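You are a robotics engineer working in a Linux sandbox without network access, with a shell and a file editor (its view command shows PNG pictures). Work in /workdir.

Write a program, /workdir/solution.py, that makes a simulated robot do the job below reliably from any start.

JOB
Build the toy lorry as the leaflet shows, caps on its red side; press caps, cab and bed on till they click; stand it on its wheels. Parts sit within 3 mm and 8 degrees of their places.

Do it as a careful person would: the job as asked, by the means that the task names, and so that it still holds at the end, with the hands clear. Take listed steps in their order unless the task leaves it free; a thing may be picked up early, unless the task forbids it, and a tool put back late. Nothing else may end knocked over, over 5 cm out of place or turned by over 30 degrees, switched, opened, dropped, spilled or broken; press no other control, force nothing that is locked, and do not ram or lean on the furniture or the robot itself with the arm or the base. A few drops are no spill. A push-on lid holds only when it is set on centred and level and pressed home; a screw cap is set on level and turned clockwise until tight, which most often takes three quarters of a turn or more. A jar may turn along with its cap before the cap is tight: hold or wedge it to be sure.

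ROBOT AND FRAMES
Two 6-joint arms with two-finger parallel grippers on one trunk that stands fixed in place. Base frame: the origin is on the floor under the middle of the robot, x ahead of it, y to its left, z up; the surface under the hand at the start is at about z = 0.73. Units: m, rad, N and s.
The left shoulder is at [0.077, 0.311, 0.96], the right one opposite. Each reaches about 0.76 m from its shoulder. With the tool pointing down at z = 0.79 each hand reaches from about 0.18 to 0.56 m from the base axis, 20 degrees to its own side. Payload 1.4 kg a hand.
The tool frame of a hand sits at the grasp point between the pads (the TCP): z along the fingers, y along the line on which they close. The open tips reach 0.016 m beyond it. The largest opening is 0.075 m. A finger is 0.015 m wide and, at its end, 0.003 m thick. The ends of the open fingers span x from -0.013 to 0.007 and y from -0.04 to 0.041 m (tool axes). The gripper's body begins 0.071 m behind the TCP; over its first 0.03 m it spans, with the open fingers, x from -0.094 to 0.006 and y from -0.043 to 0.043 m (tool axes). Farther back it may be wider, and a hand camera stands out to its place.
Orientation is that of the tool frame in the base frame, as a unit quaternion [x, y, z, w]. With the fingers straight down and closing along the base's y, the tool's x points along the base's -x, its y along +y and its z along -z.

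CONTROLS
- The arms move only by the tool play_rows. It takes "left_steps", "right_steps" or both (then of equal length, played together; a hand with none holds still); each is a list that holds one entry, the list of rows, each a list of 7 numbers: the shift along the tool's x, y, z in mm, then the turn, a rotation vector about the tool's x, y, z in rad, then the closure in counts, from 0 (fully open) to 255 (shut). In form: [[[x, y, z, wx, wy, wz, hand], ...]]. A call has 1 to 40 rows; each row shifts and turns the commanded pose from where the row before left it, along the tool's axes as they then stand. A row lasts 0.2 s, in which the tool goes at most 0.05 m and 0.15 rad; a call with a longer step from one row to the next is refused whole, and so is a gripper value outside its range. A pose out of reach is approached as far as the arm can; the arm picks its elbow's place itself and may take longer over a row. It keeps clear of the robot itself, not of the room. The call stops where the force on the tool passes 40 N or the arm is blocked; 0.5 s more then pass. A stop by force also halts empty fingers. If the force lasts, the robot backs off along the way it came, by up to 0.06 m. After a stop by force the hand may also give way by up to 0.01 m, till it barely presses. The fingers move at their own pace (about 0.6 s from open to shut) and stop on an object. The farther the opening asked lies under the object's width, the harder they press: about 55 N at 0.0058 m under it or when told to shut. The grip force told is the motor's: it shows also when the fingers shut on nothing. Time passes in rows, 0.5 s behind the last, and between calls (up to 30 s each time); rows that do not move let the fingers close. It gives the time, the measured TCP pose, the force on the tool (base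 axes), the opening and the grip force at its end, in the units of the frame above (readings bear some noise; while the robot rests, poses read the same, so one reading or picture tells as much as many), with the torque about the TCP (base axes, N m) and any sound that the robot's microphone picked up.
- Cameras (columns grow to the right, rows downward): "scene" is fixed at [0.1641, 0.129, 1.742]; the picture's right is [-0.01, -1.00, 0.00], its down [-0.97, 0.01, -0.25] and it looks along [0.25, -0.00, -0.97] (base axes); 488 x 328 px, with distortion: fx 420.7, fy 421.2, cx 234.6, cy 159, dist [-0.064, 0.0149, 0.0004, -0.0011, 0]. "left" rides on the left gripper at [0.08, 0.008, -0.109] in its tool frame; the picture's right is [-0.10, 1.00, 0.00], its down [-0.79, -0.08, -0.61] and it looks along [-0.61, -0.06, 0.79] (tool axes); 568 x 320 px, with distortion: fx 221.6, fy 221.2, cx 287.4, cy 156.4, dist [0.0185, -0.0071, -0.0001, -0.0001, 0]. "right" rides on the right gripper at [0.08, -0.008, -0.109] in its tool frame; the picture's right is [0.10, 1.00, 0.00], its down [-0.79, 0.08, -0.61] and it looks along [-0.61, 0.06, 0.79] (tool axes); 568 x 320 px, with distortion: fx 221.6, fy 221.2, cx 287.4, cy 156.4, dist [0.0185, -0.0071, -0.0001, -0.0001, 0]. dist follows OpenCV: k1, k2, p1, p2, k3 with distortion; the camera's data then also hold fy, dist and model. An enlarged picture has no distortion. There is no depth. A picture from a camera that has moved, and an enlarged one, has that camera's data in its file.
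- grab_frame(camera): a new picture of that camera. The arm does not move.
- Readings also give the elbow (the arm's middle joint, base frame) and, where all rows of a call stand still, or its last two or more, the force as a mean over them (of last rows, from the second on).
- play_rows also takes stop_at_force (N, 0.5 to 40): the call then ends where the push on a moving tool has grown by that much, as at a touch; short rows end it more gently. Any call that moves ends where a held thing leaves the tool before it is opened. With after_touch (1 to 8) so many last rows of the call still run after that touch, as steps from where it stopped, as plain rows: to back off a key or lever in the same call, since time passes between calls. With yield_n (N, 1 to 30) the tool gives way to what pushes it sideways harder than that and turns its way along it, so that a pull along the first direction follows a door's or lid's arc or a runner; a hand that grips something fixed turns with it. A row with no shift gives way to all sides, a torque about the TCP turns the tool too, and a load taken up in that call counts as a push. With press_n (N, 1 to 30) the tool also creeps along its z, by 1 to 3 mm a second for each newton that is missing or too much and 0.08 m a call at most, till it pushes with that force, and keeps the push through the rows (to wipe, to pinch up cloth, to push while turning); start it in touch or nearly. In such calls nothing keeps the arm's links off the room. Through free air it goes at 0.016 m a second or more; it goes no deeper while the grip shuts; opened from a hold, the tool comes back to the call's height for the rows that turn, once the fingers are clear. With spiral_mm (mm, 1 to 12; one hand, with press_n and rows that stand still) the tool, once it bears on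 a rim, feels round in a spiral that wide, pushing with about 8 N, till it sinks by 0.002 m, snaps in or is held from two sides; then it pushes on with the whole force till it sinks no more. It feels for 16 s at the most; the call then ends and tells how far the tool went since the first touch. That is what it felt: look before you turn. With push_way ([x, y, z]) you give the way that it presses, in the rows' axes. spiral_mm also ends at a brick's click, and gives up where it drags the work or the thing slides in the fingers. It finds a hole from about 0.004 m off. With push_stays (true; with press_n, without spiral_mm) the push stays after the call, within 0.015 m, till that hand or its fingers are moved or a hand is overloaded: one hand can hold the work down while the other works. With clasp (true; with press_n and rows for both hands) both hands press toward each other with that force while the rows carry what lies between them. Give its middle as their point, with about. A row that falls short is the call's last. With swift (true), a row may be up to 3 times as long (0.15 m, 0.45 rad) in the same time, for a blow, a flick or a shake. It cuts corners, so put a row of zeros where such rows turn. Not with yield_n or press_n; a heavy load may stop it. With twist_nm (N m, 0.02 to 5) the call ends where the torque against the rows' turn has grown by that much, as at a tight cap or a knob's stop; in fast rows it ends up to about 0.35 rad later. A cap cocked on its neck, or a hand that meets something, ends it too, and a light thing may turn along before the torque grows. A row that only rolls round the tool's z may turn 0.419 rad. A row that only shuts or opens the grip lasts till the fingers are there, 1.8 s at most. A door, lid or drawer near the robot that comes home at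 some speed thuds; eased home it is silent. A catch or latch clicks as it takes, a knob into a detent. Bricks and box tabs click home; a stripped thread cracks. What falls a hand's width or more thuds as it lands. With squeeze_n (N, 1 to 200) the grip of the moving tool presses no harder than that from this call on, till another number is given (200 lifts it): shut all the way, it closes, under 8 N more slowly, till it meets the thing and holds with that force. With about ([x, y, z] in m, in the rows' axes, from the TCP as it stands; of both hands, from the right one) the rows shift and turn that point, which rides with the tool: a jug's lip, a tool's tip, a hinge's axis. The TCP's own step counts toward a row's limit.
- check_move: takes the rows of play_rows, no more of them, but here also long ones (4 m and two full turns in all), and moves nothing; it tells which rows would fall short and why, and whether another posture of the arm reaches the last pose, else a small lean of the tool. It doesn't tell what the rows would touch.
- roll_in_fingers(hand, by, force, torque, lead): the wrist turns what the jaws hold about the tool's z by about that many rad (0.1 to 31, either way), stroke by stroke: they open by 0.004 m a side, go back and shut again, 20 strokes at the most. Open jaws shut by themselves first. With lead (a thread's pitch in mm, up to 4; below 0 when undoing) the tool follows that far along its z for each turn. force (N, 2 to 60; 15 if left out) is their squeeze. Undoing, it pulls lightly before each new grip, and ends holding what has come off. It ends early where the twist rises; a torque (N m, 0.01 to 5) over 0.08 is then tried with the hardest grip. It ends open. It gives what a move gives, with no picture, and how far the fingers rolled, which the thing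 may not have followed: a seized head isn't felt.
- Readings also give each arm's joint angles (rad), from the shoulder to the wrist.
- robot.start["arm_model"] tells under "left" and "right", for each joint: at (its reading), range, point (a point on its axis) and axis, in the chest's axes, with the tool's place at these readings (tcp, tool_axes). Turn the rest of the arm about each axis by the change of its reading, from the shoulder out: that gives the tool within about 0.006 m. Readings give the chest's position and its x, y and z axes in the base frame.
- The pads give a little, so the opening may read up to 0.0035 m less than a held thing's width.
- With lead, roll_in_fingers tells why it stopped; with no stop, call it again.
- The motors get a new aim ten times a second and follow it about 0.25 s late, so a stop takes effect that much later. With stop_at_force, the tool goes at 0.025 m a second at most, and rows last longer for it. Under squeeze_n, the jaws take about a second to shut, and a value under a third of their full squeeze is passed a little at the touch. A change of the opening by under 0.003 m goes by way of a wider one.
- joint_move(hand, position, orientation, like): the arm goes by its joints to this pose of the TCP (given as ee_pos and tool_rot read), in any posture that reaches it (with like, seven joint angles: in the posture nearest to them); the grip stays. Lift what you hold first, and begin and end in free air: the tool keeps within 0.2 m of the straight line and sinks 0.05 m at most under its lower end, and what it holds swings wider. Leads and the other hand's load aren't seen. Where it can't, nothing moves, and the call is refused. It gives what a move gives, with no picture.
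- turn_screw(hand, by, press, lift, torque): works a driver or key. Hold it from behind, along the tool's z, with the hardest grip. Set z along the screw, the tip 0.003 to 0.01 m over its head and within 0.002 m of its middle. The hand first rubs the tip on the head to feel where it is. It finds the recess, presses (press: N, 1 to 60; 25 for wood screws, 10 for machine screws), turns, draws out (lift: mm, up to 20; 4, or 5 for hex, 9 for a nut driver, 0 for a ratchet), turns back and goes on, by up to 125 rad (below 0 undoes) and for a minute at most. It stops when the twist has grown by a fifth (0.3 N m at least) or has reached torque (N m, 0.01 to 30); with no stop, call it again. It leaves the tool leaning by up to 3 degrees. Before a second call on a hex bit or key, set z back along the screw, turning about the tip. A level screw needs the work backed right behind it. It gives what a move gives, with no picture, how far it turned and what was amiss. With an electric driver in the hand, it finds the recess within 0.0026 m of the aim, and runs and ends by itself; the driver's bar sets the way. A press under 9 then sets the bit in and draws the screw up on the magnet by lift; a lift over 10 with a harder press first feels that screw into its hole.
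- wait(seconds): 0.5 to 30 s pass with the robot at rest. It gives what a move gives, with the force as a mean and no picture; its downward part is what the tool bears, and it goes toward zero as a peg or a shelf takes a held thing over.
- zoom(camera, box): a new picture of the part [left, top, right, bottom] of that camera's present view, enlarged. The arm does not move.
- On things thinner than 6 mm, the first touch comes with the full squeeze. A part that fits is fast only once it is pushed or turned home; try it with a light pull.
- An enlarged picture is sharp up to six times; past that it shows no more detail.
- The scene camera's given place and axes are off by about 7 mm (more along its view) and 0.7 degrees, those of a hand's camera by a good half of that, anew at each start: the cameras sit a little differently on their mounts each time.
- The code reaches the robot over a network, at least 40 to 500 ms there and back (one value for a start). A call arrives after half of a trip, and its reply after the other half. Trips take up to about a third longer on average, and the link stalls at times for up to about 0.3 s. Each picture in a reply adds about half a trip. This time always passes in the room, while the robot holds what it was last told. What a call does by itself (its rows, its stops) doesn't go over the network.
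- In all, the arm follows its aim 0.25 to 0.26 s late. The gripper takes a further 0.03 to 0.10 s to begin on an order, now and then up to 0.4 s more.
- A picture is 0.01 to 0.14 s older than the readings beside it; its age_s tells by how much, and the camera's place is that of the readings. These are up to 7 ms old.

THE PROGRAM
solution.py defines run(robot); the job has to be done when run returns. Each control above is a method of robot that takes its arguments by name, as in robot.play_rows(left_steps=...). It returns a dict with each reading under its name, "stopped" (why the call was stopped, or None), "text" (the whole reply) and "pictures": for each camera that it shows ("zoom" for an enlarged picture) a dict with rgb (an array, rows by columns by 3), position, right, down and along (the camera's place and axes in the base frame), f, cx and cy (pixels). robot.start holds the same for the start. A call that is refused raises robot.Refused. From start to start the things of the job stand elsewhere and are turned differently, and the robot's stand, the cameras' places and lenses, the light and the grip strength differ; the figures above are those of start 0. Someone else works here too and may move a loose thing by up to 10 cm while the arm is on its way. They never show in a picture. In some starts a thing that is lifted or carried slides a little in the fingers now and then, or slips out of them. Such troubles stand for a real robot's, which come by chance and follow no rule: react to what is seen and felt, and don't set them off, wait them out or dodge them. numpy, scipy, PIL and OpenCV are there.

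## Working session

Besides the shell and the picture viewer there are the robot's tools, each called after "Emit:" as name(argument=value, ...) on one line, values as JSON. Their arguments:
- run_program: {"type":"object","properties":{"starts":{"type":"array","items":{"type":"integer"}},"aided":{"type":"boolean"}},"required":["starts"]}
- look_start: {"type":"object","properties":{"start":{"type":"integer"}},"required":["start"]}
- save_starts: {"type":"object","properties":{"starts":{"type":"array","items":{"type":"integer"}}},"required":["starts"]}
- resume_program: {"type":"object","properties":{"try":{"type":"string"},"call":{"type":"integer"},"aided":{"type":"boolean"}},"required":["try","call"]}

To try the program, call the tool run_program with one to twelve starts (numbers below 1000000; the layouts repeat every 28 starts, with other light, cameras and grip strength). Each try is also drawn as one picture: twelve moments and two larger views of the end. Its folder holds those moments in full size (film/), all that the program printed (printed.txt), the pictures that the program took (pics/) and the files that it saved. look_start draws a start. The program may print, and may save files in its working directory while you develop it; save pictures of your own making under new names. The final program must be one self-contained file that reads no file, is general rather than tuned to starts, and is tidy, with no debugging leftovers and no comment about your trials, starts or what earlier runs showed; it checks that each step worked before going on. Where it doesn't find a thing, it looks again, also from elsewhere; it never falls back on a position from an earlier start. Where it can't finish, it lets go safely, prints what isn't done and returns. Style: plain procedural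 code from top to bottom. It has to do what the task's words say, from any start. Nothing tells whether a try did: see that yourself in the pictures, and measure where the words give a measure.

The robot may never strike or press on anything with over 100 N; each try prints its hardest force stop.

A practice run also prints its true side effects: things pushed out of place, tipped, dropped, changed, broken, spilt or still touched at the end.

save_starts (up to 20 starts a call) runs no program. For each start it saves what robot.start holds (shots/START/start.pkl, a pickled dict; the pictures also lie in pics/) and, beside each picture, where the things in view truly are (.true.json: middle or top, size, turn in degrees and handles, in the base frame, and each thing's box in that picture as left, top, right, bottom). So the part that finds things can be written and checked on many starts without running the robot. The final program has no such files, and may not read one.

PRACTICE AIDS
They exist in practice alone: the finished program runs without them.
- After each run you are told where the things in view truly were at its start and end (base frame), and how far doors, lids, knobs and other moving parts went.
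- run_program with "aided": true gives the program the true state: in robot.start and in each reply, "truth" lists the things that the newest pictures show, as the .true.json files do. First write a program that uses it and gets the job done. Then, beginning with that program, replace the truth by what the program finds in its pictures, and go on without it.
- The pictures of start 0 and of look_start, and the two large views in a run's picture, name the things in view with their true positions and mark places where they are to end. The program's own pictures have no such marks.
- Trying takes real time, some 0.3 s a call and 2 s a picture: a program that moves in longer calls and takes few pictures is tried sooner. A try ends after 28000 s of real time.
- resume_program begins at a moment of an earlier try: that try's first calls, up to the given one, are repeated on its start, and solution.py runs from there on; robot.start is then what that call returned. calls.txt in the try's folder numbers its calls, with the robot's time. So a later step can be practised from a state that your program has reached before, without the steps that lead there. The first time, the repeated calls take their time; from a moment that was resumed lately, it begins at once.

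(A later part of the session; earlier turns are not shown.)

Emit:
run_program(starts=[140,141,143,144,147,150,151,152,154,155,156,157], aided=true)

```text
start 140: the program ran to its end; ended at 854 s after 488 calls; force stops 0; side effects: none; picture: runs/044_start140/film.png
truly, at the start (base frame, m): lorry chassis middle [0.557, -0.081, 0.742], turned -95.0 degrees; steel axle middle [0.5, 0.115, 0.799], turned -90.0 degrees; toy wheel middle [0.386, 0.287, 0.737], turned 50.0 degrees; short spacer middle [0.525, 0.187, 0.737], turned 155.0 degrees; toy wheel middle [0.464, 0.497, 0.737], turned -38.0 degrees; short spacer middle [0.331, 0.445, 0.737], turned -121.0 degrees; steel axle middle [0.5, 0.005, 0.799], turned -90.0 degrees; toy wheel middle [0.284, 0.368, 0.737], turned -120.0 degrees; short spacer middle [0.548, 0.253, 0.737], turned 114.0 degrees; toy wheel middle [0.39, 0.05, 0.737], turned -10.0 degrees; short spacer middle [0.293, 0.287, 0.737], turned 14.0 degrees; red cap middle [0.235, -0.123, 0.737], turned -151.0 degrees; red cap middle [0.47, -0.187, 0.737], turned 27.0 degrees; lorry cab middle [0.334, 0.167, 0.755], turned -44.0 degrees; load bed middle [0.321, -0.043, 0.744], turned -25.0 degrees
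truly, at the end (base frame, m): lorry chassis middle [0.411, 0.302, 0.758], turned -30.0 degrees; steel axle middle [0.459, 0.275, 0.755], turned 150.0 degrees; toy wheel middle [0.48, 0.312, 0.756], turned -30.0 degrees; short spacer middle [0.378, 0.355, 0.755], turned -30.0 degrees; toy wheel middle [0.437, 0.237, 0.756], turned 150.0 degrees; short spacer middle [0.443, 0.25, 0.755], turned 150.0 degrees; steel axle middle [0.363, 0.33, 0.755], turned 150.0 degrees; toy wheel middle [0.342, 0.293, 0.756], turned -30.0 degrees; short spacer middle [0.473, 0.3, 0.755], turned -30.0 degrees; toy wheel middle [0.385, 0.367, 0.756], turned 177.0 degrees; short spacer middle [0.349, 0.305, 0.755], turned 150.0 degrees; red cap middle [0.429, 0.225, 0.755], turned 150.0 degrees; red cap middle [0.334, 0.28, 0.756], turned -30.0 degrees; lorry cab middle [0.457, 0.276, 0.789], turned -31.0 degrees; load bed middle [0.382, 0.319, 0.778], turned -30.0 degrees
The lorry is built and stands on its wheels.

start 141: the program ran to its end; ended at 1206 s after 710 calls; force stops 1, the hardest at 40 N; side effects: none; picture: runs/044_start141/film.png
truly, at the start (base frame, m): lorry chassis middle [0.284, -0.062, 0.742], turned -48.0 degrees; steel axle middle [0.45, 0.165, 0.799], turned -90.0 degrees; toy wheel middle [0.323, 0.34, 0.737], turned 83.0 degrees; short spacer middle [0.338, 0.277, 0.737], turned 94.0 degrees; toy wheel middle [0.267, 0.232, 0.737], turned 114.0 degrees; short spacer middle [0.417, 0.281, 0.737], turned 154.0 degrees; steel axle middle [0.45, 0.055, 0.799], turned -90.0 degrees; toy wheel middle [0.394, 0.112, 0.737], turned 17.0 degrees; short spacer middle [0.175, 0.348, 0.737], turned -147.0 degrees; toy wheel middle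 [0.487, 0.466, 0.737], turned 55.0 degrees; short spacer middle [0.583, 0.19, 0.737], turned 36.0 degrees; red cap middle [0.28, 0.162, 0.737], turned 40.0 degrees; red cap middle [0.361, -0.299, 0.737], turned -85.0 degrees; lorry cab middle [0.465, -0.188, 0.755], turned -94.0 degrees; load bed middle [0.227, -0.318, 0.744], turned -22.0 degrees; leaflet middle [0.718, 0.143, 0.863], turned -88.0 degrees
truly, at the end (base frame, m): lorry chassis middle [0.32, -0.033, 0.758], turned 121.0 degrees; steel axle middle [0.292, 0.014, 0.755], turned -59.0 degrees; toy wheel middle [0.385, -0.059, 0.756], turned 120.0 degrees; short spacer middle [0.373, -0.066, 0.755], turned 120.0 degrees; toy wheel middle [0.254, -0.008, 0.756], turned 121.0 degrees; short spacer middle [0.266, -0.001, 0.755], turned 121.0 degrees; steel axle middle [0.348, -0.081, 0.755], turned -59.0 degrees; toy wheel middle [0.311, -0.103, 0.756], turned -61.0 degrees; short spacer middle [0.323, -0.095, 0.755], turned 121.0 degrees; toy wheel middle [0.33, 0.036, 0.756], turned 120.0 degrees; short spacer middle [0.317, 0.029, 0.755], turned 121.0 degrees; red cap middle [0.398, -0.051, 0.755], turned 121.0 degrees; lorry cab middle [0.293, 0.012, 0.789], turned 120.0 degrees; load bed middle [0.337, -0.062, 0.778], turned 121.0 degrees
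Setback: the hand does not get to the spacer.
Setback: stopped in row 1 (left hand): the force on the tool passed its limit at 40 N (the readings are from after the stop); the commanded pose is now the measured one.
Setback: the cab is not where it was.
The lorry is built and stands on its wheels.

start 143: the program ran to its end; ended at 860 s after 563 calls; force stops 0; side effects: none; picture: runs/044_start143/film.png
truly, at the start (base frame, m): lorry chassis middle [0.364, 0.114, 0.742], turned 80.0 degrees; steel axle middle [0.55, 0.065, 0.799], turned -90.0 degrees; toy wheel middle [0.657, 0.396, 0.737], turned -11.0 degrees; short spacer middle [0.536, 0.226, 0.737], turned 141.0 degrees; toy wheel middle [0.311, -0.018, 0.737], turned 6.0 degrees; short spacer middle [0.369, 0.44, 0.737], turned -149.0 degrees; steel axle middle [0.55, -0.045, 0.799], turned -90.0 degrees; toy wheel middle [0.496, 0.064, 0.737], turned 166.0 degrees; short spacer middle [0.546, 0.18, 0.737], turned -169.0 degrees; toy wheel middle [0.613, 0.036, 0.737], turned 61.0 degrees; short spacer middle [0.506, 0.141, 0.737], turned 81.0 degrees; red cap middle [0.44, -0.013, 0.737], turned -97.0 degrees; red cap middle [0.431, -0.094, 0.737], turned 154.0 degrees; lorry cab middle [0.59, -0.324, 0.755], turned -8.0 degrees; load bed middle [0.426, -0.182, 0.744], turned 117.0 degrees
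truly, at the end (base frame, m): lorry chassis middle [0.382, 0.007, 0.758], turned 0.0 degrees; steel axle middle [0.437, 0.007, 0.755], turned 180.0 degrees; toy wheel middle [0.437, -0.037, 0.756], turned -180.0 degrees; short spacer middle [0.327, -0.022, 0.755], turned 0.0 degrees; toy wheel middle [0.327, -0.036, 0.756], turned 7.0 degrees; short spacer middle [0.437, -0.023, 0.755], turned 0.0 degrees; steel axle middle [0.327, 0.008, 0.755], turned -180.0 degrees; toy wheel middle [0.437, 0.051, 0.756], turned 0.0 degrees; short spacer middle [0.437, 0.037, 0.755], turned 0.0 degrees; toy wheel middle [0.327, 0.051, 0.756], turned 0.0 degrees; short spacer middle [0.327, 0.037, 0.755], turned 0.0 degrees; red cap middle [0.327, -0.051, 0.755], turned -180.0 degrees; red cap middle [0.437, -0.051, 0.756], turned 0.0 degrees; lorry cab middle [0.435, 0.007, 0.789], turned -1.0 degrees; load bed middle [0.349, 0.007, 0.778], turned 180.0 degrees
The lorry is built and stands on its wheels.

start 144: the program ran to its end; ended at 731 s after 535 calls; force stops 0; side effects: none; picture: runs/044_start144/film.png
truly, at the start (base frame, m): lorry chassis middle [0.322, -0.036, 0.742], turned -116.0 degrees; steel axle middle [0.55, 0.015, 0.799], turned -90.0 degrees; toy wheel middle [0.494, 0.093, 0.737], turned 84.0 degrees; short spacer middle [0.459, 0.018, 0.737], turned 36.0 degrees; toy wheel middle [0.427, 0.342, 0.737], turned 103.0 degrees; short spacer middle [0.6, 0.176, 0.737], turned -134.0 degrees; steel axle middle [0.55, -0.095, 0.799], turned -90.0 degrees; toy wheel middle [0.329, 0.137, 0.737], turned 15.0 degrees; short spacer middle [0.42, 0.201, 0.737], turned -98.0 degrees; toy wheel middle [0.557, 0.277, 0.737],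 turned 12.0 degrees; short spacer middle [0.411, -0.081, 0.737], turned -113.0 degrees; red cap middle [0.338, -0.197, 0.737], turned -125.0 degrees; lorry cab middle [0.415, -0.193, 0.755], turned -15.0 degrees; load bed middle [0.561, -0.284, 0.744], turned 62.0 degrees
truly, at the end (base frame, m): lorry chassis middle [0.369, 0.0, 0.758], turned 89.0 degrees; steel axle middle [0.369, 0.055, 0.755], turned -90.0 degrees; toy wheel middle [0.324, -0.055, 0.756], turned 90.0 degrees; short spacer middle [0.34, 0.055, 0.755], turned 89.0 degrees; toy wheel middle [0.413, 0.055, 0.756], turned 89.0 degrees; short spacer middle [0.398, -0.055, 0.755], turned 91.0 degrees; steel axle middle [0.368, -0.055, 0.755], turned -90.0 degrees; toy wheel middle [0.325, 0.055, 0.756], turned 89.0 degrees; short spacer middle [0.399, 0.055, 0.755], turned -91.0 degrees; toy wheel middle [0.412, -0.056, 0.756], turned -90.0 degrees; short spacer middle [0.339, -0.055, 0.755], turned -91.0 degrees; red cap middle [0.426, -0.056, 0.755], turned 90.0 degrees; red cap middle [0.427, 0.055, 0.755], turned -90.0 degrees; lorry cab middle [0.37, 0.053, 0.789], turned 89.0 degrees; load bed middle [0.369, -0.033, 0.778], turned 90.0 degrees
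Setback: the cap is not where it was.
The lorry is built and stands on its wheels.

start 147: the program ran to its end; ended at 745 s after 544 calls; force stops 0; side effects: none; picture: runs/044_start147/film.png
truly, at the start (base frame, m): lorry chassis middle [0.431, 0.031, 0.742], turned 137.0 degrees; steel axle middle [0.484, 0.152, 0.799], turned -45.0 degrees; toy wheel middle [0.426, 0.131, 0.737], turned 131.0 degrees; short spacer middle [0.381, 0.171, 0.737], turned -170.0 degrees; toy wheel middle [0.241, 0.26, 0.737], turned -115.0 degrees; short spacer middle [0.485, 0.273, 0.737], turned -135.0 degrees; steel axle middle [0.562, 0.074, 0.799], turned -45.0 degrees; toy wheel middle [0.358, 0.239, 0.737], turned -122.0 degrees; short spacer middle [0.547, 0.203, 0.737], turned 132.0 degrees; toy wheel middle [0.325, -0.015, 0.737], turned 7.0 degrees; short spacer middle [0.257, 0.193, 0.737], turned -79.0 degrees; red cap middle [0.685, 0.023, 0.737], turned -33.0 degrees; red cap middle [0.508, -0.164, 0.737], turned 90.0 degrees; lorry cab middle [0.408, -0.086, 0.755], turned -141.0 degrees; load bed middle [0.617, -0.05, 0.744], turned 94.0 degrees; leaflet middle [0.656, 0.31, 0.863], turned -49.0 degrees
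truly, at the end (base frame, m): lorry chassis middle [0.357, 0.081, 0.758], turned -60.0 degrees; steel axle middle [0.385, 0.034, 0.755], turned 120.0 degrees; toy wheel middle [0.368, 0.15, 0.756], turned -60.0 degrees; short spacer middle [0.411, 0.049, 0.755], turned -60.0 degrees; toy wheel middle [0.347, 0.011, 0.756], turned 120.0 degrees; short spacer middle [0.304, 0.114, 0.755], turned -60.0 degrees; steel axle middle [0.33, 0.129, 0.755], turned 120.0 degrees; toy wheel middle [0.423, 0.056, 0.756], turned 120.0 degrees; short spacer middle [0.355, 0.143, 0.755], turned -60.0 degrees; toy wheel middle [0.291, 0.107, 0.756], turned 120.0 degrees; short spacer middle [0.359, 0.018, 0.755], turned 120.0 degrees; red cap middle [0.279, 0.1, 0.755], turned 120.0 degrees; red cap middle [0.335, 0.004, 0.755], turned -60.0 degrees; lorry cab middle [0.383, 0.035, 0.789], turned -60.0 degrees; load bed middle [0.34, 0.109, 0.778], turned 120.0 degrees; small enamel tin middle [0.318, 0.728, 0.766], turned -45.0 degrees
The lorry is built and stands on its wheels.

start 150: the program ran to its end; ended at 781 s after 513 calls; force stops 0; side effects: none; picture: runs/044_start150/film.png
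truly, at the start (base frame, m): lorry chassis middle [0.374, -0.06, 0.742], turned 109.0 degrees; steel axle middle [0.55, -0.035, 0.799], turned -90.0 degrees; toy wheel middle [0.615, 0.076, 0.737], turned 51.0 degrees; short spacer middle [0.457, -0.051, 0.737], turned -58.0 degrees; toy wheel middle [0.624, -0.182, 0.737], turned -121.0 degrees; short spacer middle [0.442, 0.239, 0.737], turned 30.0 degrees; steel axle middle [0.55, -0.145, 0.799], turned -90.0 degrees; toy wheel middle [0.6, 0.309, 0.737], turned -115.0 degrees; short spacer middle [0.486, -0.011, 0.737], turned 126.0 degrees; toy wheel middle [0.351, 0.285, 0.737], turned 151.0 degrees; short spacer middle [0.41, 0.145, 0.737], turned -104.0 degrees; red cap middle [0.492, -0.165, 0.737], turned 149.0 degrees; red cap middle [0.507, -0.385, 0.737], turned 12.0 degrees; lorry cab middle [0.444, -0.263, 0.755], turned 150.0 degrees; load bed middle [0.322, -0.463, 0.744], turned -77.0 degrees
truly, at the end (base frame, m): lorry chassis middle [0.384, 0.004, 0.758], turned -90.0 degrees; toy wheel middle [0.428, -0.05, 0.756], turned -90.0 degrees; short spacer middle [0.413, 0.06, 0.755], turned 90.0 degrees; toy wheel middle [0.428, 0.06, 0.756], turned 90.0 degrees; short spacer middle [0.355, -0.051, 0.755], turned -90.0 degrees; steel axle middle [0.384, 0.059, 0.755], turned 90.0 degrees; toy wheel middle [0.341, -0.051, 0.756], turned 90.0 degrees; toy wheel middle [0.34, 0.059, 0.756], turned -89.0 degrees; short spacer middle [0.354, 0.059, 0.755], turned 90.0 degrees; red cap middle [0.326, -0.051, 0.755], turned -89.0 degrees; red cap middle [0.325, 0.059, 0.755], turned -90.0 degrees; lorry cab middle [0.384, -0.049, 0.789], turned -90.0 degrees; load bed middle [0.384, 0.037, 0.778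], turned 90.0 degrees
The lorry is built and stands on its wheels.

start 151: the program ran to its end; ended at 954 s after 566 calls; force stops 0; side effects: none; picture: runs/044_start151/film.png
truly, at the start (base frame, m): lorry chassis middle [0.375, 0.002, 0.742], turned 58.0 degrees; steel axle middle [0.555, 0.081, 0.799], turned -45.0 degrees; toy wheel middle [0.511, -0.23, 0.737], turned -128.0 degrees; short spacer middle [0.548, 0.162, 0.737], turned 88.0 degrees; toy wheel middle [0.213, 0.19, 0.737], turned -145.0 degrees; steel axle middle [0.633, 0.004, 0.799], turned -45.0 degrees; toy wheel middle [0.406, -0.121, 0.737], turned -105.0 degrees; short spacer middle [0.456, 0.124, 0.737], turned 170.0 degrees; toy wheel middle [0.337, 0.134, 0.737], turned 64.0 degrees; short spacer middle [0.369, 0.333, 0.737], turned 176.0 degrees; red cap middle [0.697, -0.33, 0.737], turned 163.0 degrees; red cap middle [0.629, -0.099, 0.737], turned -18.0 degrees; lorry cab middle [0.508, -0.025, 0.755], turned -22.0 degrees; load bed middle [0.775, -0.242, 0.744], turned 60.0 degrees
truly, at the end (base frame, m): lorry chassis middle [0.469, -0.095, 0.758], turned 60.0 degrees; steel axle middle [0.497, -0.048, 0.755], turned -120.0 degrees; toy wheel middle [0.479, -0.165, 0.756], turned -120.0 degrees; short spacer middle [0.416, -0.128, 0.755], turned 60.0 degrees; toy wheel middle [0.534, -0.07, 0.756], turned -120.0 degrees; short spacer middle [0.522, -0.063, 0.755], turned -120.0 degrees; steel axle middle [0.442, -0.143, 0.755], turned -120.0 degrees; toy wheel middle [0.404, -0.121, 0.756], turned -120.0 degrees; short spacer middle [0.471, -0.033, 0.755], turned 60.0 degrees; toy wheel middle [0.459, -0.025, 0.756], turned 60.0 degrees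; short spacer middle [0.467, -0.158, 0.755], turned 60.0 degrees; red cap middle [0.547, -0.077, 0.755], turned 60.0 degrees; red cap middle [0.492, -0.172, 0.755], turned -120.0 degrees; lorry cab middle [0.496, -0.049, 0.789], turned 60.0 degrees; load bed middle [0.453, -0.124, 0.778], turned -120.0 degrees; small enamel tin middle [0.389, 0.658, 0.766], turned -45.0 degrees
The lorry is built and stands on its wheels.

start 152: the program ran to its end; ended at 828 s after 495 calls; force stops 0; side effects: none; picture: runs/044_start152/film.png
truly, at the start (base frame, m): lorry chassis middle [0.301, 0.064, 0.742], turned 97.0 degrees; steel axle middle [0.5, 0.015, 0.799], turned -90.0 degrees; toy wheel middle [0.304, 0.256, 0.737], turned -126.0 degrees; short spacer middle [0.22, 0.229, 0.737], turned -77.0 degrees; toy wheel middle [0.305, 0.376, 0.737], turned -90.0 degrees; short spacer middle [0.371, 0.02, 0.737], turned -146.0 degrees; steel axle middle [0.5, -0.095, 0.799], turned -90.0 degrees; toy wheel middle [0.432, 0.251, 0.737], turned -26.0 degrees; short spacer middle [0.412, -0.032, 0.737], turned 56.0 degrees; toy wheel middle [0.449, 0.365, 0.737], turned -117.0 degrees; short spacer middle [0.541, 0.159, 0.737], turned -2.0 degrees; red cap middle [0.296, -0.152, 0.737], turned -92.0 degrees; red cap middle [0.396, -0.414, 0.737], turned -31.0 degrees; lorry cab middle [0.556, -0.304, 0.755], turned -41.0 degrees; load bed middle [0.354, -0.276, 0.744], turned 18.0 degrees; leaflet middle [0.674, 0.001, 0.863], turned -94.0 degrees
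truly, at the end (base frame, m): lorry chassis middle [0.342, -0.004, 0.758], turned 91.0 degrees; steel axle middle [0.341, 0.051, 0.755], turned -90.0 degrees; toy wheel middle [0.297, 0.051, 0.756], turned -90.0 degrees; short spacer middle [0.371, 0.051, 0.755], turned -90.0 degrees; toy wheel middle [0.385, 0.051, 0.756], turned -90.0 degrees; short spacer middle [0.312, 0.051, 0.755], turned -89.0 degrees; steel axle middle [0.342, -0.059, 0.755], turned -89.0 degrees; toy wheel middle [0.298, -0.06, 0.756], turned -89.0 degrees; short spacer middle [0.312, -0.06, 0.755], turned 91.0 degrees; toy wheel middle [0.386, -0.058, 0.756], turned -89.0 degrees; short spacer middle [0.371, -0.058, 0.755], turned -89.0 degrees; red cap middle [0.4, -0.058, 0.755], turned -89.0 degrees; red cap middle [0.399, 0.052, 0.755], turned 91.0 degrees; lorry cab middle [0.341, 0.049, 0.789], turned 90.0 degrees; load bed middle [0.342, -0.037, 0.778], turned 90.0 degrees
The lorry is built and stands on its wheels.

start 154: the program ran to its end; ended at 700 s after 520 calls; force stops 0; side effects: none; picture: runs/044_start154/film.png
truly, at the start (base frame, m): lorry chassis middle [0.36, 0.179, 0.742], turned 91.0 degrees; steel axle middle [0.5, 0.115, 0.799], turned -90.0 degrees; toy wheel middle [0.257, 0.422, 0.737], turned 177.0 degrees; short spacer middle [0.432, 0.231, 0.737], turned -130.0 degrees; toy wheel middle [0.508, 0.283, 0.737], turned -156.0 degrees; short spacer middle [0.354, 0.042, 0.737], turned -146.0 degrees; steel axle middle [0.5, 0.005, 0.799], turned -90.0 degrees; toy wheel middle [0.464, 0.44, 0.737], turned 108.0 degrees; short spacer middle [0.307, 0.299, 0.737], turned 116.0 degrees; toy wheel middle [0.377, 0.448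, 0.737], turned 21.0 degrees; short spacer middle [0.493, 0.214, 0.737], turned 108.0 degrees; red cap middle [0.38, -0.154, 0.737], turned 130.0 degrees; red cap middle [0.484, -0.153, 0.737], turned -113.0 degrees; lorry cab middle [0.566, -0.087, 0.755], turned 126.0 degrees; load bed middle [0.33, -0.041, 0.744], turned 63.0 degrees
truly, at the end (base frame, m): lorry chassis middle [0.343, 0.169, 0.758], turned 90.0 degrees; steel axle middle [0.343, 0.224, 0.755], turned -90.0 degrees; toy wheel middle [0.387, 0.224, 0.756], turned 90.0 degrees; short spacer middle [0.372, 0.114, 0.755], turned -90.0 degrees; toy wheel middle [0.299, 0.114, 0.756], turned -108.0 degrees; short spacer middle [0.313, 0.114, 0.755], turned -90.0 degrees; steel axle middle [0.342, 0.114, 0.755], turned -90.0 degrees; toy wheel middle [0.299, 0.224, 0.756], turned 90.0 degrees; short spacer middle [0.373, 0.224, 0.755], turned 90.0 degrees; toy wheel middle [0.386, 0.114, 0.756], turned -90.0 degrees; short spacer middle [0.313, 0.224, 0.755], turned 90.0 degrees; red cap middle [0.401, 0.114, 0.755], turned 90.0 degrees; red cap middle [0.401, 0.224, 0.755], turned -90.0 degrees; lorry cab middle [0.343, 0.222, 0.789], turned 90.0 degrees; load bed middle [0.343, 0.136, 0.778], turned 90.0 degrees
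The lorry is built and stands on its wheels.

start 155: the program ran to its end; ended at 877 s after 583 calls; force stops 0; side effects: none; picture: runs/044_start155/film.png
truly, at the start (base frame, m): lorry chassis middle [0.345, 0.061, 0.742], turned 98.0 degrees; steel axle middle [0.6, 0.165, 0.799], turned -90.0 degrees; toy wheel middle [0.512, 0.471, 0.737], turned 42.0 degrees; short spacer middle [0.344, 0.174, 0.737], turned -61.0 degrees; toy wheel middle [0.457, 0.334, 0.737], turned -57.0 degrees; short spacer middle [0.528, 0.299, 0.737], turned 4.0 degrees; steel axle middle [0.6, 0.055, 0.799], turned -90.0 degrees; toy wheel middle [0.415, 0.247, 0.737], turned 107.0 degrees; short spacer middle [0.437, 0.185, 0.737], turned 130.0 degrees; toy wheel middle [0.714, 0.384, 0.737], turned -45.0 degrees; short spacer middle [0.39, 0.35, 0.737], turned 135.0 degrees; red cap middle [0.323, -0.058, 0.737], turned -8.0 degrees; red cap middle [0.602, -0.093, 0.737], turned 55.0 degrees; lorry cab middle [0.549, -0.069, 0.755], turned -99.0 degrees; load bed middle [0.482, 0.079, 0.744], turned 114.0 degrees
truly, at the end (base frame, m): lorry chassis middle [0.368, 0.022, 0.758], turned 90.0 degrees; steel axle middle [0.368, 0.077, 0.755], turned -91.0 degrees; toy wheel middle [0.411, -0.033, 0.756], turned 90.0 degrees; short spacer middle [0.397, -0.033, 0.755], turned -90.0 degrees; toy wheel middle [0.324, 0.078, 0.756], turned -91.0 degrees; short spacer middle [0.338, 0.078, 0.755], turned 75.0 degrees; steel axle middle [0.367, -0.033, 0.755], turned -90.0 degrees; toy wheel middle [0.323, -0.032, 0.756], turned 90.0 degrees; short spacer middle [0.337, -0.033, 0.755], turned 90.0 degrees; toy wheel middle [0.412, 0.077, 0.756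], turned -91.0 degrees; short spacer middle [0.398, 0.077, 0.755], turned 89.0 degrees; red cap middle [0.426, -0.033, 0.755], turned 90.0 degrees; lorry cab middle [0.368, 0.075, 0.789], turned 90.0 degrees; load bed middle [0.368, -0.011, 0.778], turned 89.0 degrees
Setback: the bed has slipped out of the fingers.
The lorry is built and stands on its wheels.

start 156: the program ran to its end; ended at 909 s after 542 calls; force stops 0; side effects: none; picture: runs/044_start156/film.png
truly, at the start (base frame, m): lorry chassis middle [0.356, -0.294, 0.742], turned 167.0 degrees; steel axle middle [0.55, -0.035, 0.799], turned -90.0 degrees; toy wheel middle [0.398, -0.067, 0.737], turned -109.0 degrees; short spacer middle [0.492, 0.208, 0.737], turned -165.0 degrees; toy wheel middle [0.525, 0.087, 0.737], turned 131.0 degrees; short spacer middle [0.6, -0.078, 0.737], turned -130.0 degrees; steel axle middle [0.55, -0.145, 0.799], turned -90.0 degrees; toy wheel middle [0.553, 0.288, 0.737], turned 157.0 degrees; short spacer middle [0.388, 0.02, 0.737], turned 101.0 degrees; toy wheel middle [0.393, -0.173, 0.737], turned 167.0 degrees; short spacer middle [0.333, 0.014, 0.737], turned -30.0 degrees; red cap middle [0.477, -0.045, 0.737], turned -80.0 degrees; red cap middle [0.324, -0.436, 0.737], turned -119.0 degrees; lorry cab middle [0.52, -0.398, 0.755], turned 7.0 degrees; load bed middle [0.579, -0.292, 0.744], turned -163.0 degrees
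truly, at the end (base frame, m): lorry chassis middle [0.389, -0.044, 0.758], turned 89.0 degrees; steel axle middle [0.389, 0.011, 0.755], turned -91.0 degrees; toy wheel middle [0.345, 0.012, 0.756], turned -91.0 degrees; short spacer middle [0.418, 0.01, 0.755], turned 89.0 degrees; toy wheel middle [0.431, -0.1, 0.756], turned 89.0 degrees; short spacer middle [0.359, 0.011, 0.755], turned -91.0 degrees; steel axle middle [0.387, -0.099, 0.755], turned -91.0 degrees; toy wheel middle [0.433, 0.01, 0.756], turned 89.0 degrees; short spacer middle [0.358, -0.099, 0.755], turned 89.0 degrees; toy wheel middle [0.343, -0.099, 0.756], turned 89.0 degrees; short spacer middle [0.417, -0.1, 0.755], turned -91.0 degrees; red cap middle [0.446, -0.1, 0.755], turned -91.0 degrees; red cap middle [0.447, 0.009, 0.755], turned -91.0 degrees; lorry cab middle [0.389, 0.009, 0.789], turned 89.0 degrees; load bed middle [0.388, -0.077, 0.778], turned -91.0 degrees
Setback: the cab is not where it was.
The lorry is built and stands on its wheels.

start 157: the program ran to its end; ended at 728 s after 566 calls; force stops 0; side effects: none; picture: runs/044_start157/film.png
truly, at the start (base frame, m): lorry chassis middle [0.367, 0.094, 0.742], turned 80.0 degrees; steel axle middle [0.5, 0.115, 0.799], turned -90.0 degrees; toy wheel middle [0.381, -0.041, 0.737], turned 173.0 degrees; short spacer middle [0.251, -0.031, 0.737], turned 22.0 degrees; toy wheel middle [0.582, 0.099, 0.737], turned -179.0 degrees; short spacer middle [0.295, 0.394, 0.737], turned 118.0 degrees; steel axle middle [0.5, 0.005, 0.799], turned -90.0 degrees; toy wheel middle [0.338, 0.277, 0.737], turned 125.0 degrees; short spacer middle [0.509, 0.478, 0.737], turned -116.0 degrees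; toy wheel middle [0.659, 0.298, 0.737], turned 95.0 degrees; short spacer middle [0.554, 0.213, 0.737], turned -41.0 degrees; red cap middle [0.587, -0.089, 0.737], turned 179.0 degrees; lorry cab middle [0.411, -0.242, 0.755], turned 113.0 degrees; load bed middle [0.307, -0.138, 0.744], turned 172.0 degrees; leaflet middle [0.728, 0.023, 0.863], turned -90.0 degrees
truly, at the end (base frame, m): lorry chassis middle [0.341, 0.058, 0.758], turned 91.0 degrees; steel axle middle [0.341, 0.113, 0.755], turned -89.0 degrees; toy wheel middle [0.299, 0.003, 0.756], turned 91.0 degrees; short spacer middle [0.312, 0.113, 0.755], turned 91.0 degrees; toy wheel middle [0.387, 0.003, 0.756], turned 90.0 degrees; short spacer middle [0.373, 0.003, 0.755], turned 90.0 degrees; steel axle middle [0.343, 0.003, 0.755], turned -90.0 degrees; toy wheel middle [0.298, 0.113, 0.756], turned 91.0 degrees; short spacer middle [0.371, 0.114, 0.755], turned -88.0 degrees; toy wheel middle [0.385, 0.114, 0.756], turned 91.0 degrees; short spacer middle [0.313, 0.003, 0.755], turned -89.0 degrees; red cap middle [0.401, 0.004, 0.755], turned 90.0 degrees; lorry cab middle [0.341, 0.111, 0.789], turned 91.0 degrees; load bed middle [0.342, 0.025, 0.778], turned -90.0 degrees
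The lorry is built and stands on its wheels.
```

```bash
cd /workdir; sed -n 1,60p runs/044_start141/log.txt | cut -c1-200; grep -n "would meet\|^stopped" runs/044_start141/texts.txt | cut -c1-220
```

```text
   3     3 STEP 0 g cpu 0
  36    44 SURVEY cab18(466,-189) bed10(226,-323) cha16(283,-63) whe10(485,468) whe10(321,343) whe13(393,113) whe10(265,234) jig17(449,111) lea0(617,141) cap4(361,-302) spa8(583,192) cap5(278,163) spa
  36    44 STEP 1 bring_near cpu 11
 156   261 NOTICED spacer [173.5 348.3  -0.1] [ 0. -0.  1.] 1 (0.92, 0.03, 1.0)
 157   261 SEARCHED spacer 4 calls 121 cab41(465,-189) bed18(227,-320) cha49(284,-63) whe27(486,467) whe28(322,341) whe65(394,112) whe32(266,232) jig71(450,110) lea0(617,141) cap13(361,-301) spa46(583
 157   261 MOVE cost 36.0 ('spacer', 'table') cpu 32
 157   261 PICK spacer left [173.5 347.8 729.9] up [0. 0. 1.] dir 0 gripcost 14.0 w11
 161   298  at lean 28 q [ 18.  23. 131.  53. -10. -17.] | whe+0.96/0.7 spa+1.00/0.5 spa-0.42/0.3
 162   298  check True tool z 82 | spa+0.67/0.7
 164   301  check True tool z 79 | spa+0.66/0.3
 166   303  check True tool z 78 | spa-0.61/0.6
 170   308  settled 4 [ -4.7  -8.1 -55.1]
 171   308  check True tool z 77 | spa+0.67/0.5
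 175   313  settled 4 [ -4.5  -7.9 -55. ]
 175   313 SETBACK the hand does not get to the spacer
 176   316  push 0 F [ 0.7 -0.5 -0.5] at 
 178   319 MOVE cost 33.7 ('spacer', 'table') cpu 38
 178   319 PICK spacer left [174.  348.1 729.9] up [ 0. -0.  1.] dir 0 gripcost 14.0 w11
 182   354  at lean 28 q [ 33.  16. 109.  79.   5.  78.] | bed+1.00/0.6 cha+1.00/0.5 whe+0.98/0.3 spa+1.00/0.6 spa+0.92/0.4
 183   354  check True tool z 175 | spa+1.00/1.4
 185   360  check True tool z 36 | spa+0.84/0.7
 187   362  check True tool z 27 | spa+0.70/0.6
 188   364  settled 1 [0.5 0.2 0.2]
 189   364  check True tool z 22 | spa+0.77/2.5
 189   364  settled 0 [0.1 1.1 0.3]
 192   368 SLID spacer [ 2.  -0.4 -2.  -4.4  1.7 -0.9] 0.64/4.3 -> 0.97/4.5
 192   368  held 10.6 [ 2.4 -0.2 -2.7] [-4.2  0.6 -1. ] (0.97, 4.45, 0.69)
 192   368 PUT spacer on table
 194   374  at lean 20 q [-59.  46.  89.  45. -20. 108.] | cha+0.94/0.3 whe+0.92/1.1 whe+1.00/0.6 cap+1.00/0.4 spa+1.00/0.2
 197   378  in h32 miss [1.2 0.1 1.7]  | spa+0.98/1.6
 199   380  in h10 miss [ 0.3 -1.5  1.7]  | spa+0.84/0.6
 201   384  push 0 F [-0.1  0.7 -0.2] at 
 203   388 STEP 2 fit_on_axle wheel 0 0.0 cpu 140
 203   388 MOVE cost 4.9 ('wheel', 'axle') cpu 5
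 203   388 PICK wheel left [393.9 111.8 730. ] up [-0. -0.  1.] dir 0 gripcost 0.0 w52
 206   408  at lean 40 q [-36.  22. 132.  -7. -23. -29.] | cab+0.71/0.6 whe+0.98/1.7 jig+1.00/0.9 spa+1.00/0.1 spa+1.00/0.2
 207   408  check True tool z 70 | whe+0.98/3.3 axl+0.88/0.8
 209   412  check True tool z 31 | whe+0.97/1.6
 211   413  check True tool z 24 | whe+0.97/1.0
 212   415  settled 1 [ 0.  -0.3  0.2]
 213   415  check True tool z 19 | whe+0.97/0.9
 213   415  settled 0 [-0.2 -0.5  0.3]
 216   420  held 50.5 [ 1.  -0.1 -1.2] [-0.1  0.1  0. ] (0.91, 0.96, 0.91)
 216   420 PUT wheel on axle
 218   424  at lean 40 q [-32.  19. 105.  18.  -2.  -1.] | cab+0.62/0.6 whe+0.96/0.3 axl+0.97/0.6 cap+1.00/0.9
 221   426  in h134 miss [-1.8  0.2 -2.9]  err[-0.2 -0.1 -0. ] tilt0/0 | cab+0.61/0.4 whe+0.96/0.3 axl+0.94/0.7
 223   429  in h123 miss [-0.1 -0.4 -1. ]  err[0.1 0.3 0. ] tilt0/0 | cab+0.61/0.3 whe+0.97/0.3 axl+0.93/1.1
 225   431  in h117 miss [-0.2  0.2 -0. ]  err[ 0.2 -0.3  1.1] tilt0/0 | cab+0.62/0.4 whe+0.97/0.3 axl+0.83/0.7
 225   431  settled 0 [-0.2  0.2 -1. ]
 226   433  height 101.8 of 112.0 side [-1.1  0.1] turn [0.1 0.3 0.2] F [0.6 0.2 0.2]
 227   434  height 94.9 of 112.0 side [-0.2  0.9] turn [-0.1  0.1  0.2] F [-1.1  0.6  1.2]
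 229   439  push 0 F [-0.3  0.7  1.3] at 
 235   450  look_for wheel True [ 0.1 -0.1 -0. ] whe+0.93/0.9 axl+0.91/0.8
 235   450 STEP 3 fit_on_axle wheel 1 0.0 cpu 149
 235   450 MOVE cost 3.0 ('wheel', 'axle') cpu 6
 235   450 PICK wheel left [266.7 233.  730. ] up [ 0. -0.  1.] dir 0 gripcost 0.0 w52
 238   461  at lean 20 q [-14.   2. 149.  20.  17.  60.] | cab+1.00/0.6 cha+0.75/0.8 whe+0.99/0.6 jig+1.00/1.4 axl+0.97/0.4 cap+1.00/0.8 spa+1.00/0.6 spa+1.00/0.2 spa+1.00/0.6
 239   461  check True tool z 67 | whe+1.00/2.8
 241   465  check True tool z 34 | whe+1.00/1.7
 243   467  check True tool z 25 | whe+1.00/1.7
1259:left hand out of reach, approached as far as the arm can: row 11 (row 11: the arm would meet the robot's body; short by 0.017 m and 0.105 rad)
1299:left hand out of reach, approached as far as the arm can: row 2 (row 2: the arm would meet the robot's body; short by 0.008 m and 0.017 rad)
1320:left hand out of reach, approached as far as the arm can: row 2 (row 2: the arm would meet the robot's body; short by 0.006 m and 0.017 rad)
1341:left hand out of reach, approached as far as the arm can: row 2 (row 2: the arm would meet the robot's body; short by 0.003 m and 0.017 rad)
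1362:left hand out of reach, approached as far as the arm can: row 2 (row 2: the arm would meet the robot's body; short by 0.003 m and 0.017 rad)
1383:left hand out of reach, approached as far as the arm can: row 1 (row 1: the arm would meet the robot's body; short by 0.003 m and 0.017 rad)
1404:left hand out of reach, approached as far as the arm can: row 1 (row 1: the arm would meet the robot's body; short by 0.003 m and 0.017 rad)
1425:left hand out of reach, approached as far as the arm can: row 1 (row 1: the arm would meet the robot's body; short by 0.003 m and 0.017 rad)
1446:left hand out of reach, approached as far as the arm can: row 1 (row 1: the arm would meet the robot's body; short by 0.003 m and 0.017 rad)
1467:left hand out of reach, approached as far as the arm can: row 1 (row 1: the arm would meet the robot's body; short by 0.003 m and 0.017 rad)
1488:left hand out of reach, approached as far as the arm can: row 1 (row 1: the arm would meet the robot's body; short by 0.003 m and 0.017 rad)
3115:stopped in row 1 (left hand): the force on the tool passed its limit at 40 N (the readings are from after the stop); the commanded pose is now the measured one
```

```bash
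cd /workdir && for s in 140 143 144 147 150 151 152 154 155 156 157; do echo "== $s"; grep -h "SETBACK\|SEARCHED\|UNEXP\|STOPPED\|False\|CRASH\|MOVE cost [3-9][0-9]\|MOVE cost [0-9][0-9][0-9]" runs/044_start$s/log.txt | cut -c1-130; grep -c "would meet" runs/044_start$s/texts.txt; done
```

```text
== 140
 393   673 MOVE cost 33.0 ('chassis', 'table') cpu 19
0
== 143
  44    62 SEARCHED chassis 1 calls 8 whe14(610,37) whe23(494,65) whe20(309,-18) bed20(425,-181) jig19(548,11) cab14(588,-324) cha
  71   109 MOVE cost 30.6 ('wheel', 'table') cpu 16
0
== 144
 371   512 SETBACK the cap is not where it was
 380   525 SEARCHED cap 1 calls 6 cab24(416,-193) jig44(550,-38) bed41(563,-282) lea0(676,20) cap3(266,-202)
0
== 147
 419   556 MOVE cost 34.1 ('chassis', 'table') cpu 11
0
== 150
0
== 151
 418   670 MOVE cost 41.9 ('cab', 'table') cpu 67
 442   742 MOVE cost 33.3 ('chassis', 'table') cpu 13
 506   851 MOVE cost 31.7 ('bed', 'table') cpu 9
0
== 152
  49    84 SEARCHED chassis 1 calls 13 bed13(352,-278) jig23(500,-40) whe11(448,366) whe16(432,252) whe13(304,378) whe14(304,257) 
0
== 154
  48    64 SEARCHED chassis 1 calls 12 cab21(567,-86) bed22(329,-41) jig28(500,61) whe13(463,444) whe13(376,453) whe10(255,426) ch
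0
== 155
 416   584 MOVE cost 33.5 ('cab', 'table') cpu 83
 440   646 MOVE cost 38.8 ('bed', 'table') cpu 73
 544   829 STOPPED stopped in row 11 (left hand): the held thing left the tool; the commanded pose is now the measured one
 544   829 SETBACK the bed has slipped out of the fingers
 549   833 SEARCHED bed 1 calls 4 jig47(600,112) cha96(367,23) lea0(694,96) bed3(462,264)
0
== 156
 461   781 SETBACK the cab is not where it was
 471   802 SEARCHED cab 1 calls 3 cha73(389,-47) jig47(552,-89) bed36(583,-291) lea0(725,-119) cab3(476,-354)
0
== 157
0
```

```bash
cd /workdir && n=$(grep -n STOPPED runs/044_start141/log.txt | head -1 | cut -d: -f1); sed -n "$((n-22)),$((n+30))p" runs/044_start141/log.txt | cut -c1-190; sed -n 3050,3135p runs/044_start141/texts.txt | grep -v "^right\|chest\|elbow\|allow" | cut -c1-150
```

```text
 277   520  settled 0 [ 1.3 -0.1 -1.2]
 280   524  held 9.9 [-2.7 -0.  -0.4] [-0.  0.  0.] (1.0, 1.58, 0.35)
 280   524 PUT spacer on axle
 282   528  at lean 20 q [-32.  34.  75.  52.  -1.  -1.] | cab+0.59/0.5 cha+1.00/0.2 whe+0.94/0.7 axl+0.72/0.4 cap+1.00/0.6 spa+1.00/0.1
 285   531  in h120 miss [ 0.4 -0.1  0.9]  err[ 0.5  0.1 -0.9] tilt0/0 | cab+0.69/0.2 whe+0.97/0.6 axl+0.89/0.7 spa+1.00/0.2
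 287   533  in h109 miss [-0.8  0.7 -0.6]  err[ 0.8 -0.6 -0.4] tilt0/0 | cab+0.70/0.2 whe+0.98/0.3 axl+0.93/0.4 spa+1.00/0.3
 289   535  in h103 miss [-0.6 -0.1 -0.2]  err[ 0.6  0.1 -0.8] tilt1/0 | cab+0.65/0.4 whe+0.96/0.5 axl+0.92/0.4 spa+1.00/0.2
 289   535  settled 0 [-0.6 -0.1 -1.2]
 290   538  height 87.5 of 98.0 side [-0.7  0.8] turn [-0.   0.1  0.1] F [-0.4  0.5  0.6]
 291   539  height 81.2 of 98.0 side [ 0.1 -0.8] turn [ 0.  -0.3 -0.1] F [-1.   0.4  1.2]
 293   543  push 0 F [-0.5  0.7  0.7] at 
 296   549  look_for spacer True [ 0.1 -0.2 14. ] whe+0.95/0.9 axl+0.89/0.7 spa+1.00/0.9
 296   549 STEP 5 fit_on_axle spacer 1 0.014 cpu 167
 296   549 MOVE cost 1.9 ('spacer', 'axle') cpu 4
 296   549 PICK spacer left [418.4 281.6 729.9] up [ 0. -0.  1.] dir 0 gripcost 0.0 w11
 299   558  at lean 20 q [ -4.  24. 120.  17.  -2.  -3.] | whe+1.00/0.7 whe+0.97/0.1 whe+0.98/0.6 jig+1.00/0.7 axl+0.93/1.3 spa+1.00/0.2 spa+1.00/0.3
 300   558  check True tool z 69 | spa+0.97/1.1
 302   562  check True tool z 33 | spa+1.00/1.6
 304   564  check True tool z 25 | spa+0.97/1.3
 305   566  settled 1 [0.5 0.2 0.9]
 306   566  check True tool z 19 | spa+0.97/1.8
 306   566  settled 0 [-0.2 -1.4  1.4]
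 307   568 STOPPED stopped in row 1 (left hand): the force on the tool passed its limit at 40 N (the readings are from after the stop); the commanded pose is now the measured one
 307   568 SETBACK stopped in row 1 (left hand): the force on the tool passed its limit at 40 N (the readings are from after the stop); the commanded pose is now the measured one
 308   569  push 0 F [0.1 0.6 1.3] at 
 310   573 MOVE cost 2.0 ('spacer', 'axle') cpu 4
 310   573 PICK spacer left [418.4 281.5 729.9] up [-0. -0.  1.] dir 0 gripcost 0.0 w11
 314   581 NUDGED spacer [ 1.3  2.   0.   0.  -0.   0. ] 1.00/4.1 -> 1.00/0.4
 314   581  at lean 20 q [ -1.  26. 117.  24.  14.  42.] | cab+1.00/0.5 bed+1.00/0.6 cha+0.61/0.3 jig+1.00/0.7 cap+1.00/0.3 cap+1.00/0.7 spa+1.00/0.4
 315   581  check True tool z 67 | spa+0.91/0.7
 317   585  check True tool z 34 | spa+0.97/0.8
 319   587  check True tool z 24 | spa+0.97/1.0
 320   589  settled 1 [-1.1  0.2  0.8]
 321   589  check True tool z 19 | spa+0.99/2.0
 321   589  settled 0 [-1.3 -1.5  0.7]
 324   593  held 9.9 [-0.  -0.1 -1. ] [-0.   0.7  0. ] (1.0, 1.35, 0.39)
 324   593 PUT spacer on axle
 326   596  at lean 21 q [-19.  24.  91.  46.  -1.  -3.] | cab+0.59/0.8 whe+0.94/0.1 whe+0.97/0.1 jig+1.00/0.8 axl+0.79/1.1 axl+0.78/0.3 spa+0.92/0.4 spa+1.00/0.2 spa+1.00/0.1
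 329   599  in h120 miss [ 0.5 -1.1  0.7]  err[ 1.4  0.1 -1.7] tilt0/0 | whe+0.97/0.6 whe+0.99/0.6 jig+0.91/1.2 axl+0.79/0.9 axl+0.87/0.4 spa+1.00/0.2 spa+1.00/0.1 spa+0.91/0.1
 331   601  in h109 miss [-0.2  2.1 -1.2]  err[ 1.1 -0.1 -1.8] tilt0/0 | whe+0.96/0.6 whe+0.99/0.5 jig+0.94/1.2 axl+0.79/0.8 axl+0.90/0.3 spa+1.00/0.1 spa+1.00/0.2 spa+0.92/0.1
 333   603  in h103 miss [1.  1.2 0.9]  err[ 1.  -0.2 -0.9] tilt0/0 | whe+0.96/1.2 whe+1.00/0.6 jig+0.92/1.2 axl+0.84/0.5 axl+0.90/0.9 spa+1.00/0.5 spa+1.00/0.2 spa+0.88/0.2
 335   606  settled 2 [ 0.1  0.  -1.1]
 336   608  height 86.3 of 98.0 side [0.4 1.2] turn [-0.  -0.   0.1] F [-0.2  0.5  0.2]
 337   609  height 80.5 of 98.0 side [-0.7 -0.3] turn [-0.1 -0.  -0.1] F [0.9 0.  0.7]
 339   613  push 0 F [-0.4 -1.  -0.4] at 
 342   619  look_for spacer True [-0.1 -0.1 14.1] whe+0.93/0.5 axl+0.90/0.7 spa+0.98/0.8
 342   619 STEP 6 fit_chassis 0.028 cpu 180
 342   619 MOVE cost 27.2 ('chassis', 'jig') cpu 49
 342   619 PICK chassis right [283.5 -62.1 730.2] up [0. 0. 1.] dir 313.0 gripcost 0.0 w44
 346   657  at lean 10 q [ 32.  28. 114.  44. -11.  79.] | bed+0.96/2.3 cha+1.00/1.0 whe+0.97/1.7 jig+1.00/0.9 spa+0.94/0.6
 347   657  check True tool z 80 | cha+1.00/0.7
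 349   661  check True tool z 45 | cha+1.00/1.3
 351   664  check True tool z 25 | cha+1.00/0.8
303 play_rows {} t: 563.7
left_ee_pos: [0.4158, 0.2832, 0.7528]
left_tool_rot: [-0.001, 0.987, 0.002, 0.161]
left_contact_force: [0.2, -0.2, 0.9]
left_moment: [-0.01, 0.03, 0.04]
left_width: 0.0289
left_grip_force: 0.0
left_joint angles: [0.051, 0.546, 0.0, 2.124, 0.148, 1.592, 0.047]
305 play_rows {} t: 565.6
left_ee_pos: [0.4139, 0.2817, 0.7465]
left_tool_rot: [0.003, 0.987, 0.005, 0.159]
left_contact_force: [0.2, -0.8, 0.6]
left_moment: [0.0, 0.05, -0.02]
left_width: 0.0289
left_grip_force: 0.0
left_joint angles: [0.058, 0.564, 0.0, 2.131, 0.129, 1.597, 0.047]
307 play_rows {} t: 567.5
left_ee_pos: [0.4157, 0.2824, 0.7481]
left_tool_rot: [0.003, 0.987, 0.005, 0.162]
left_contact_force: [0.1, 0.1, 0.5]
left_mean force: [-0.57, 0.86, 2.61]
left_moment: [0.02, 0.01, 0.01]
left_width: 0.0099
left_grip_force: 54.2
left_joint angles: [0.056, 0.559, 0.0, 2.129, 0.131, 1.597, 0.045]
stops so far: 1, the hardest at 40 N
stopped in row 1 (left hand): the force on the tool passed its limit at 40 N (the readings are from after the stop); the commanded pose is now the mea
308 play_rows {} t: 568.7
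left_ee_pos: [0.4157, 0.2824, 0.7481]
left_tool_rot: [0.003, 0.987, 0.005, 0.162]
left_contact_force: [0.1, 0.6, 1.3]
left_mean force: [-0.36, 0.12, 0.32]
left_moment: [0.01, 0.0, 0.02]
left_width: 0.0099
left_grip_force: 53.5
left_joint angles: [0.056, 0.559, 0.0, 2.129, 0.129, 1.597, 0.045]
```

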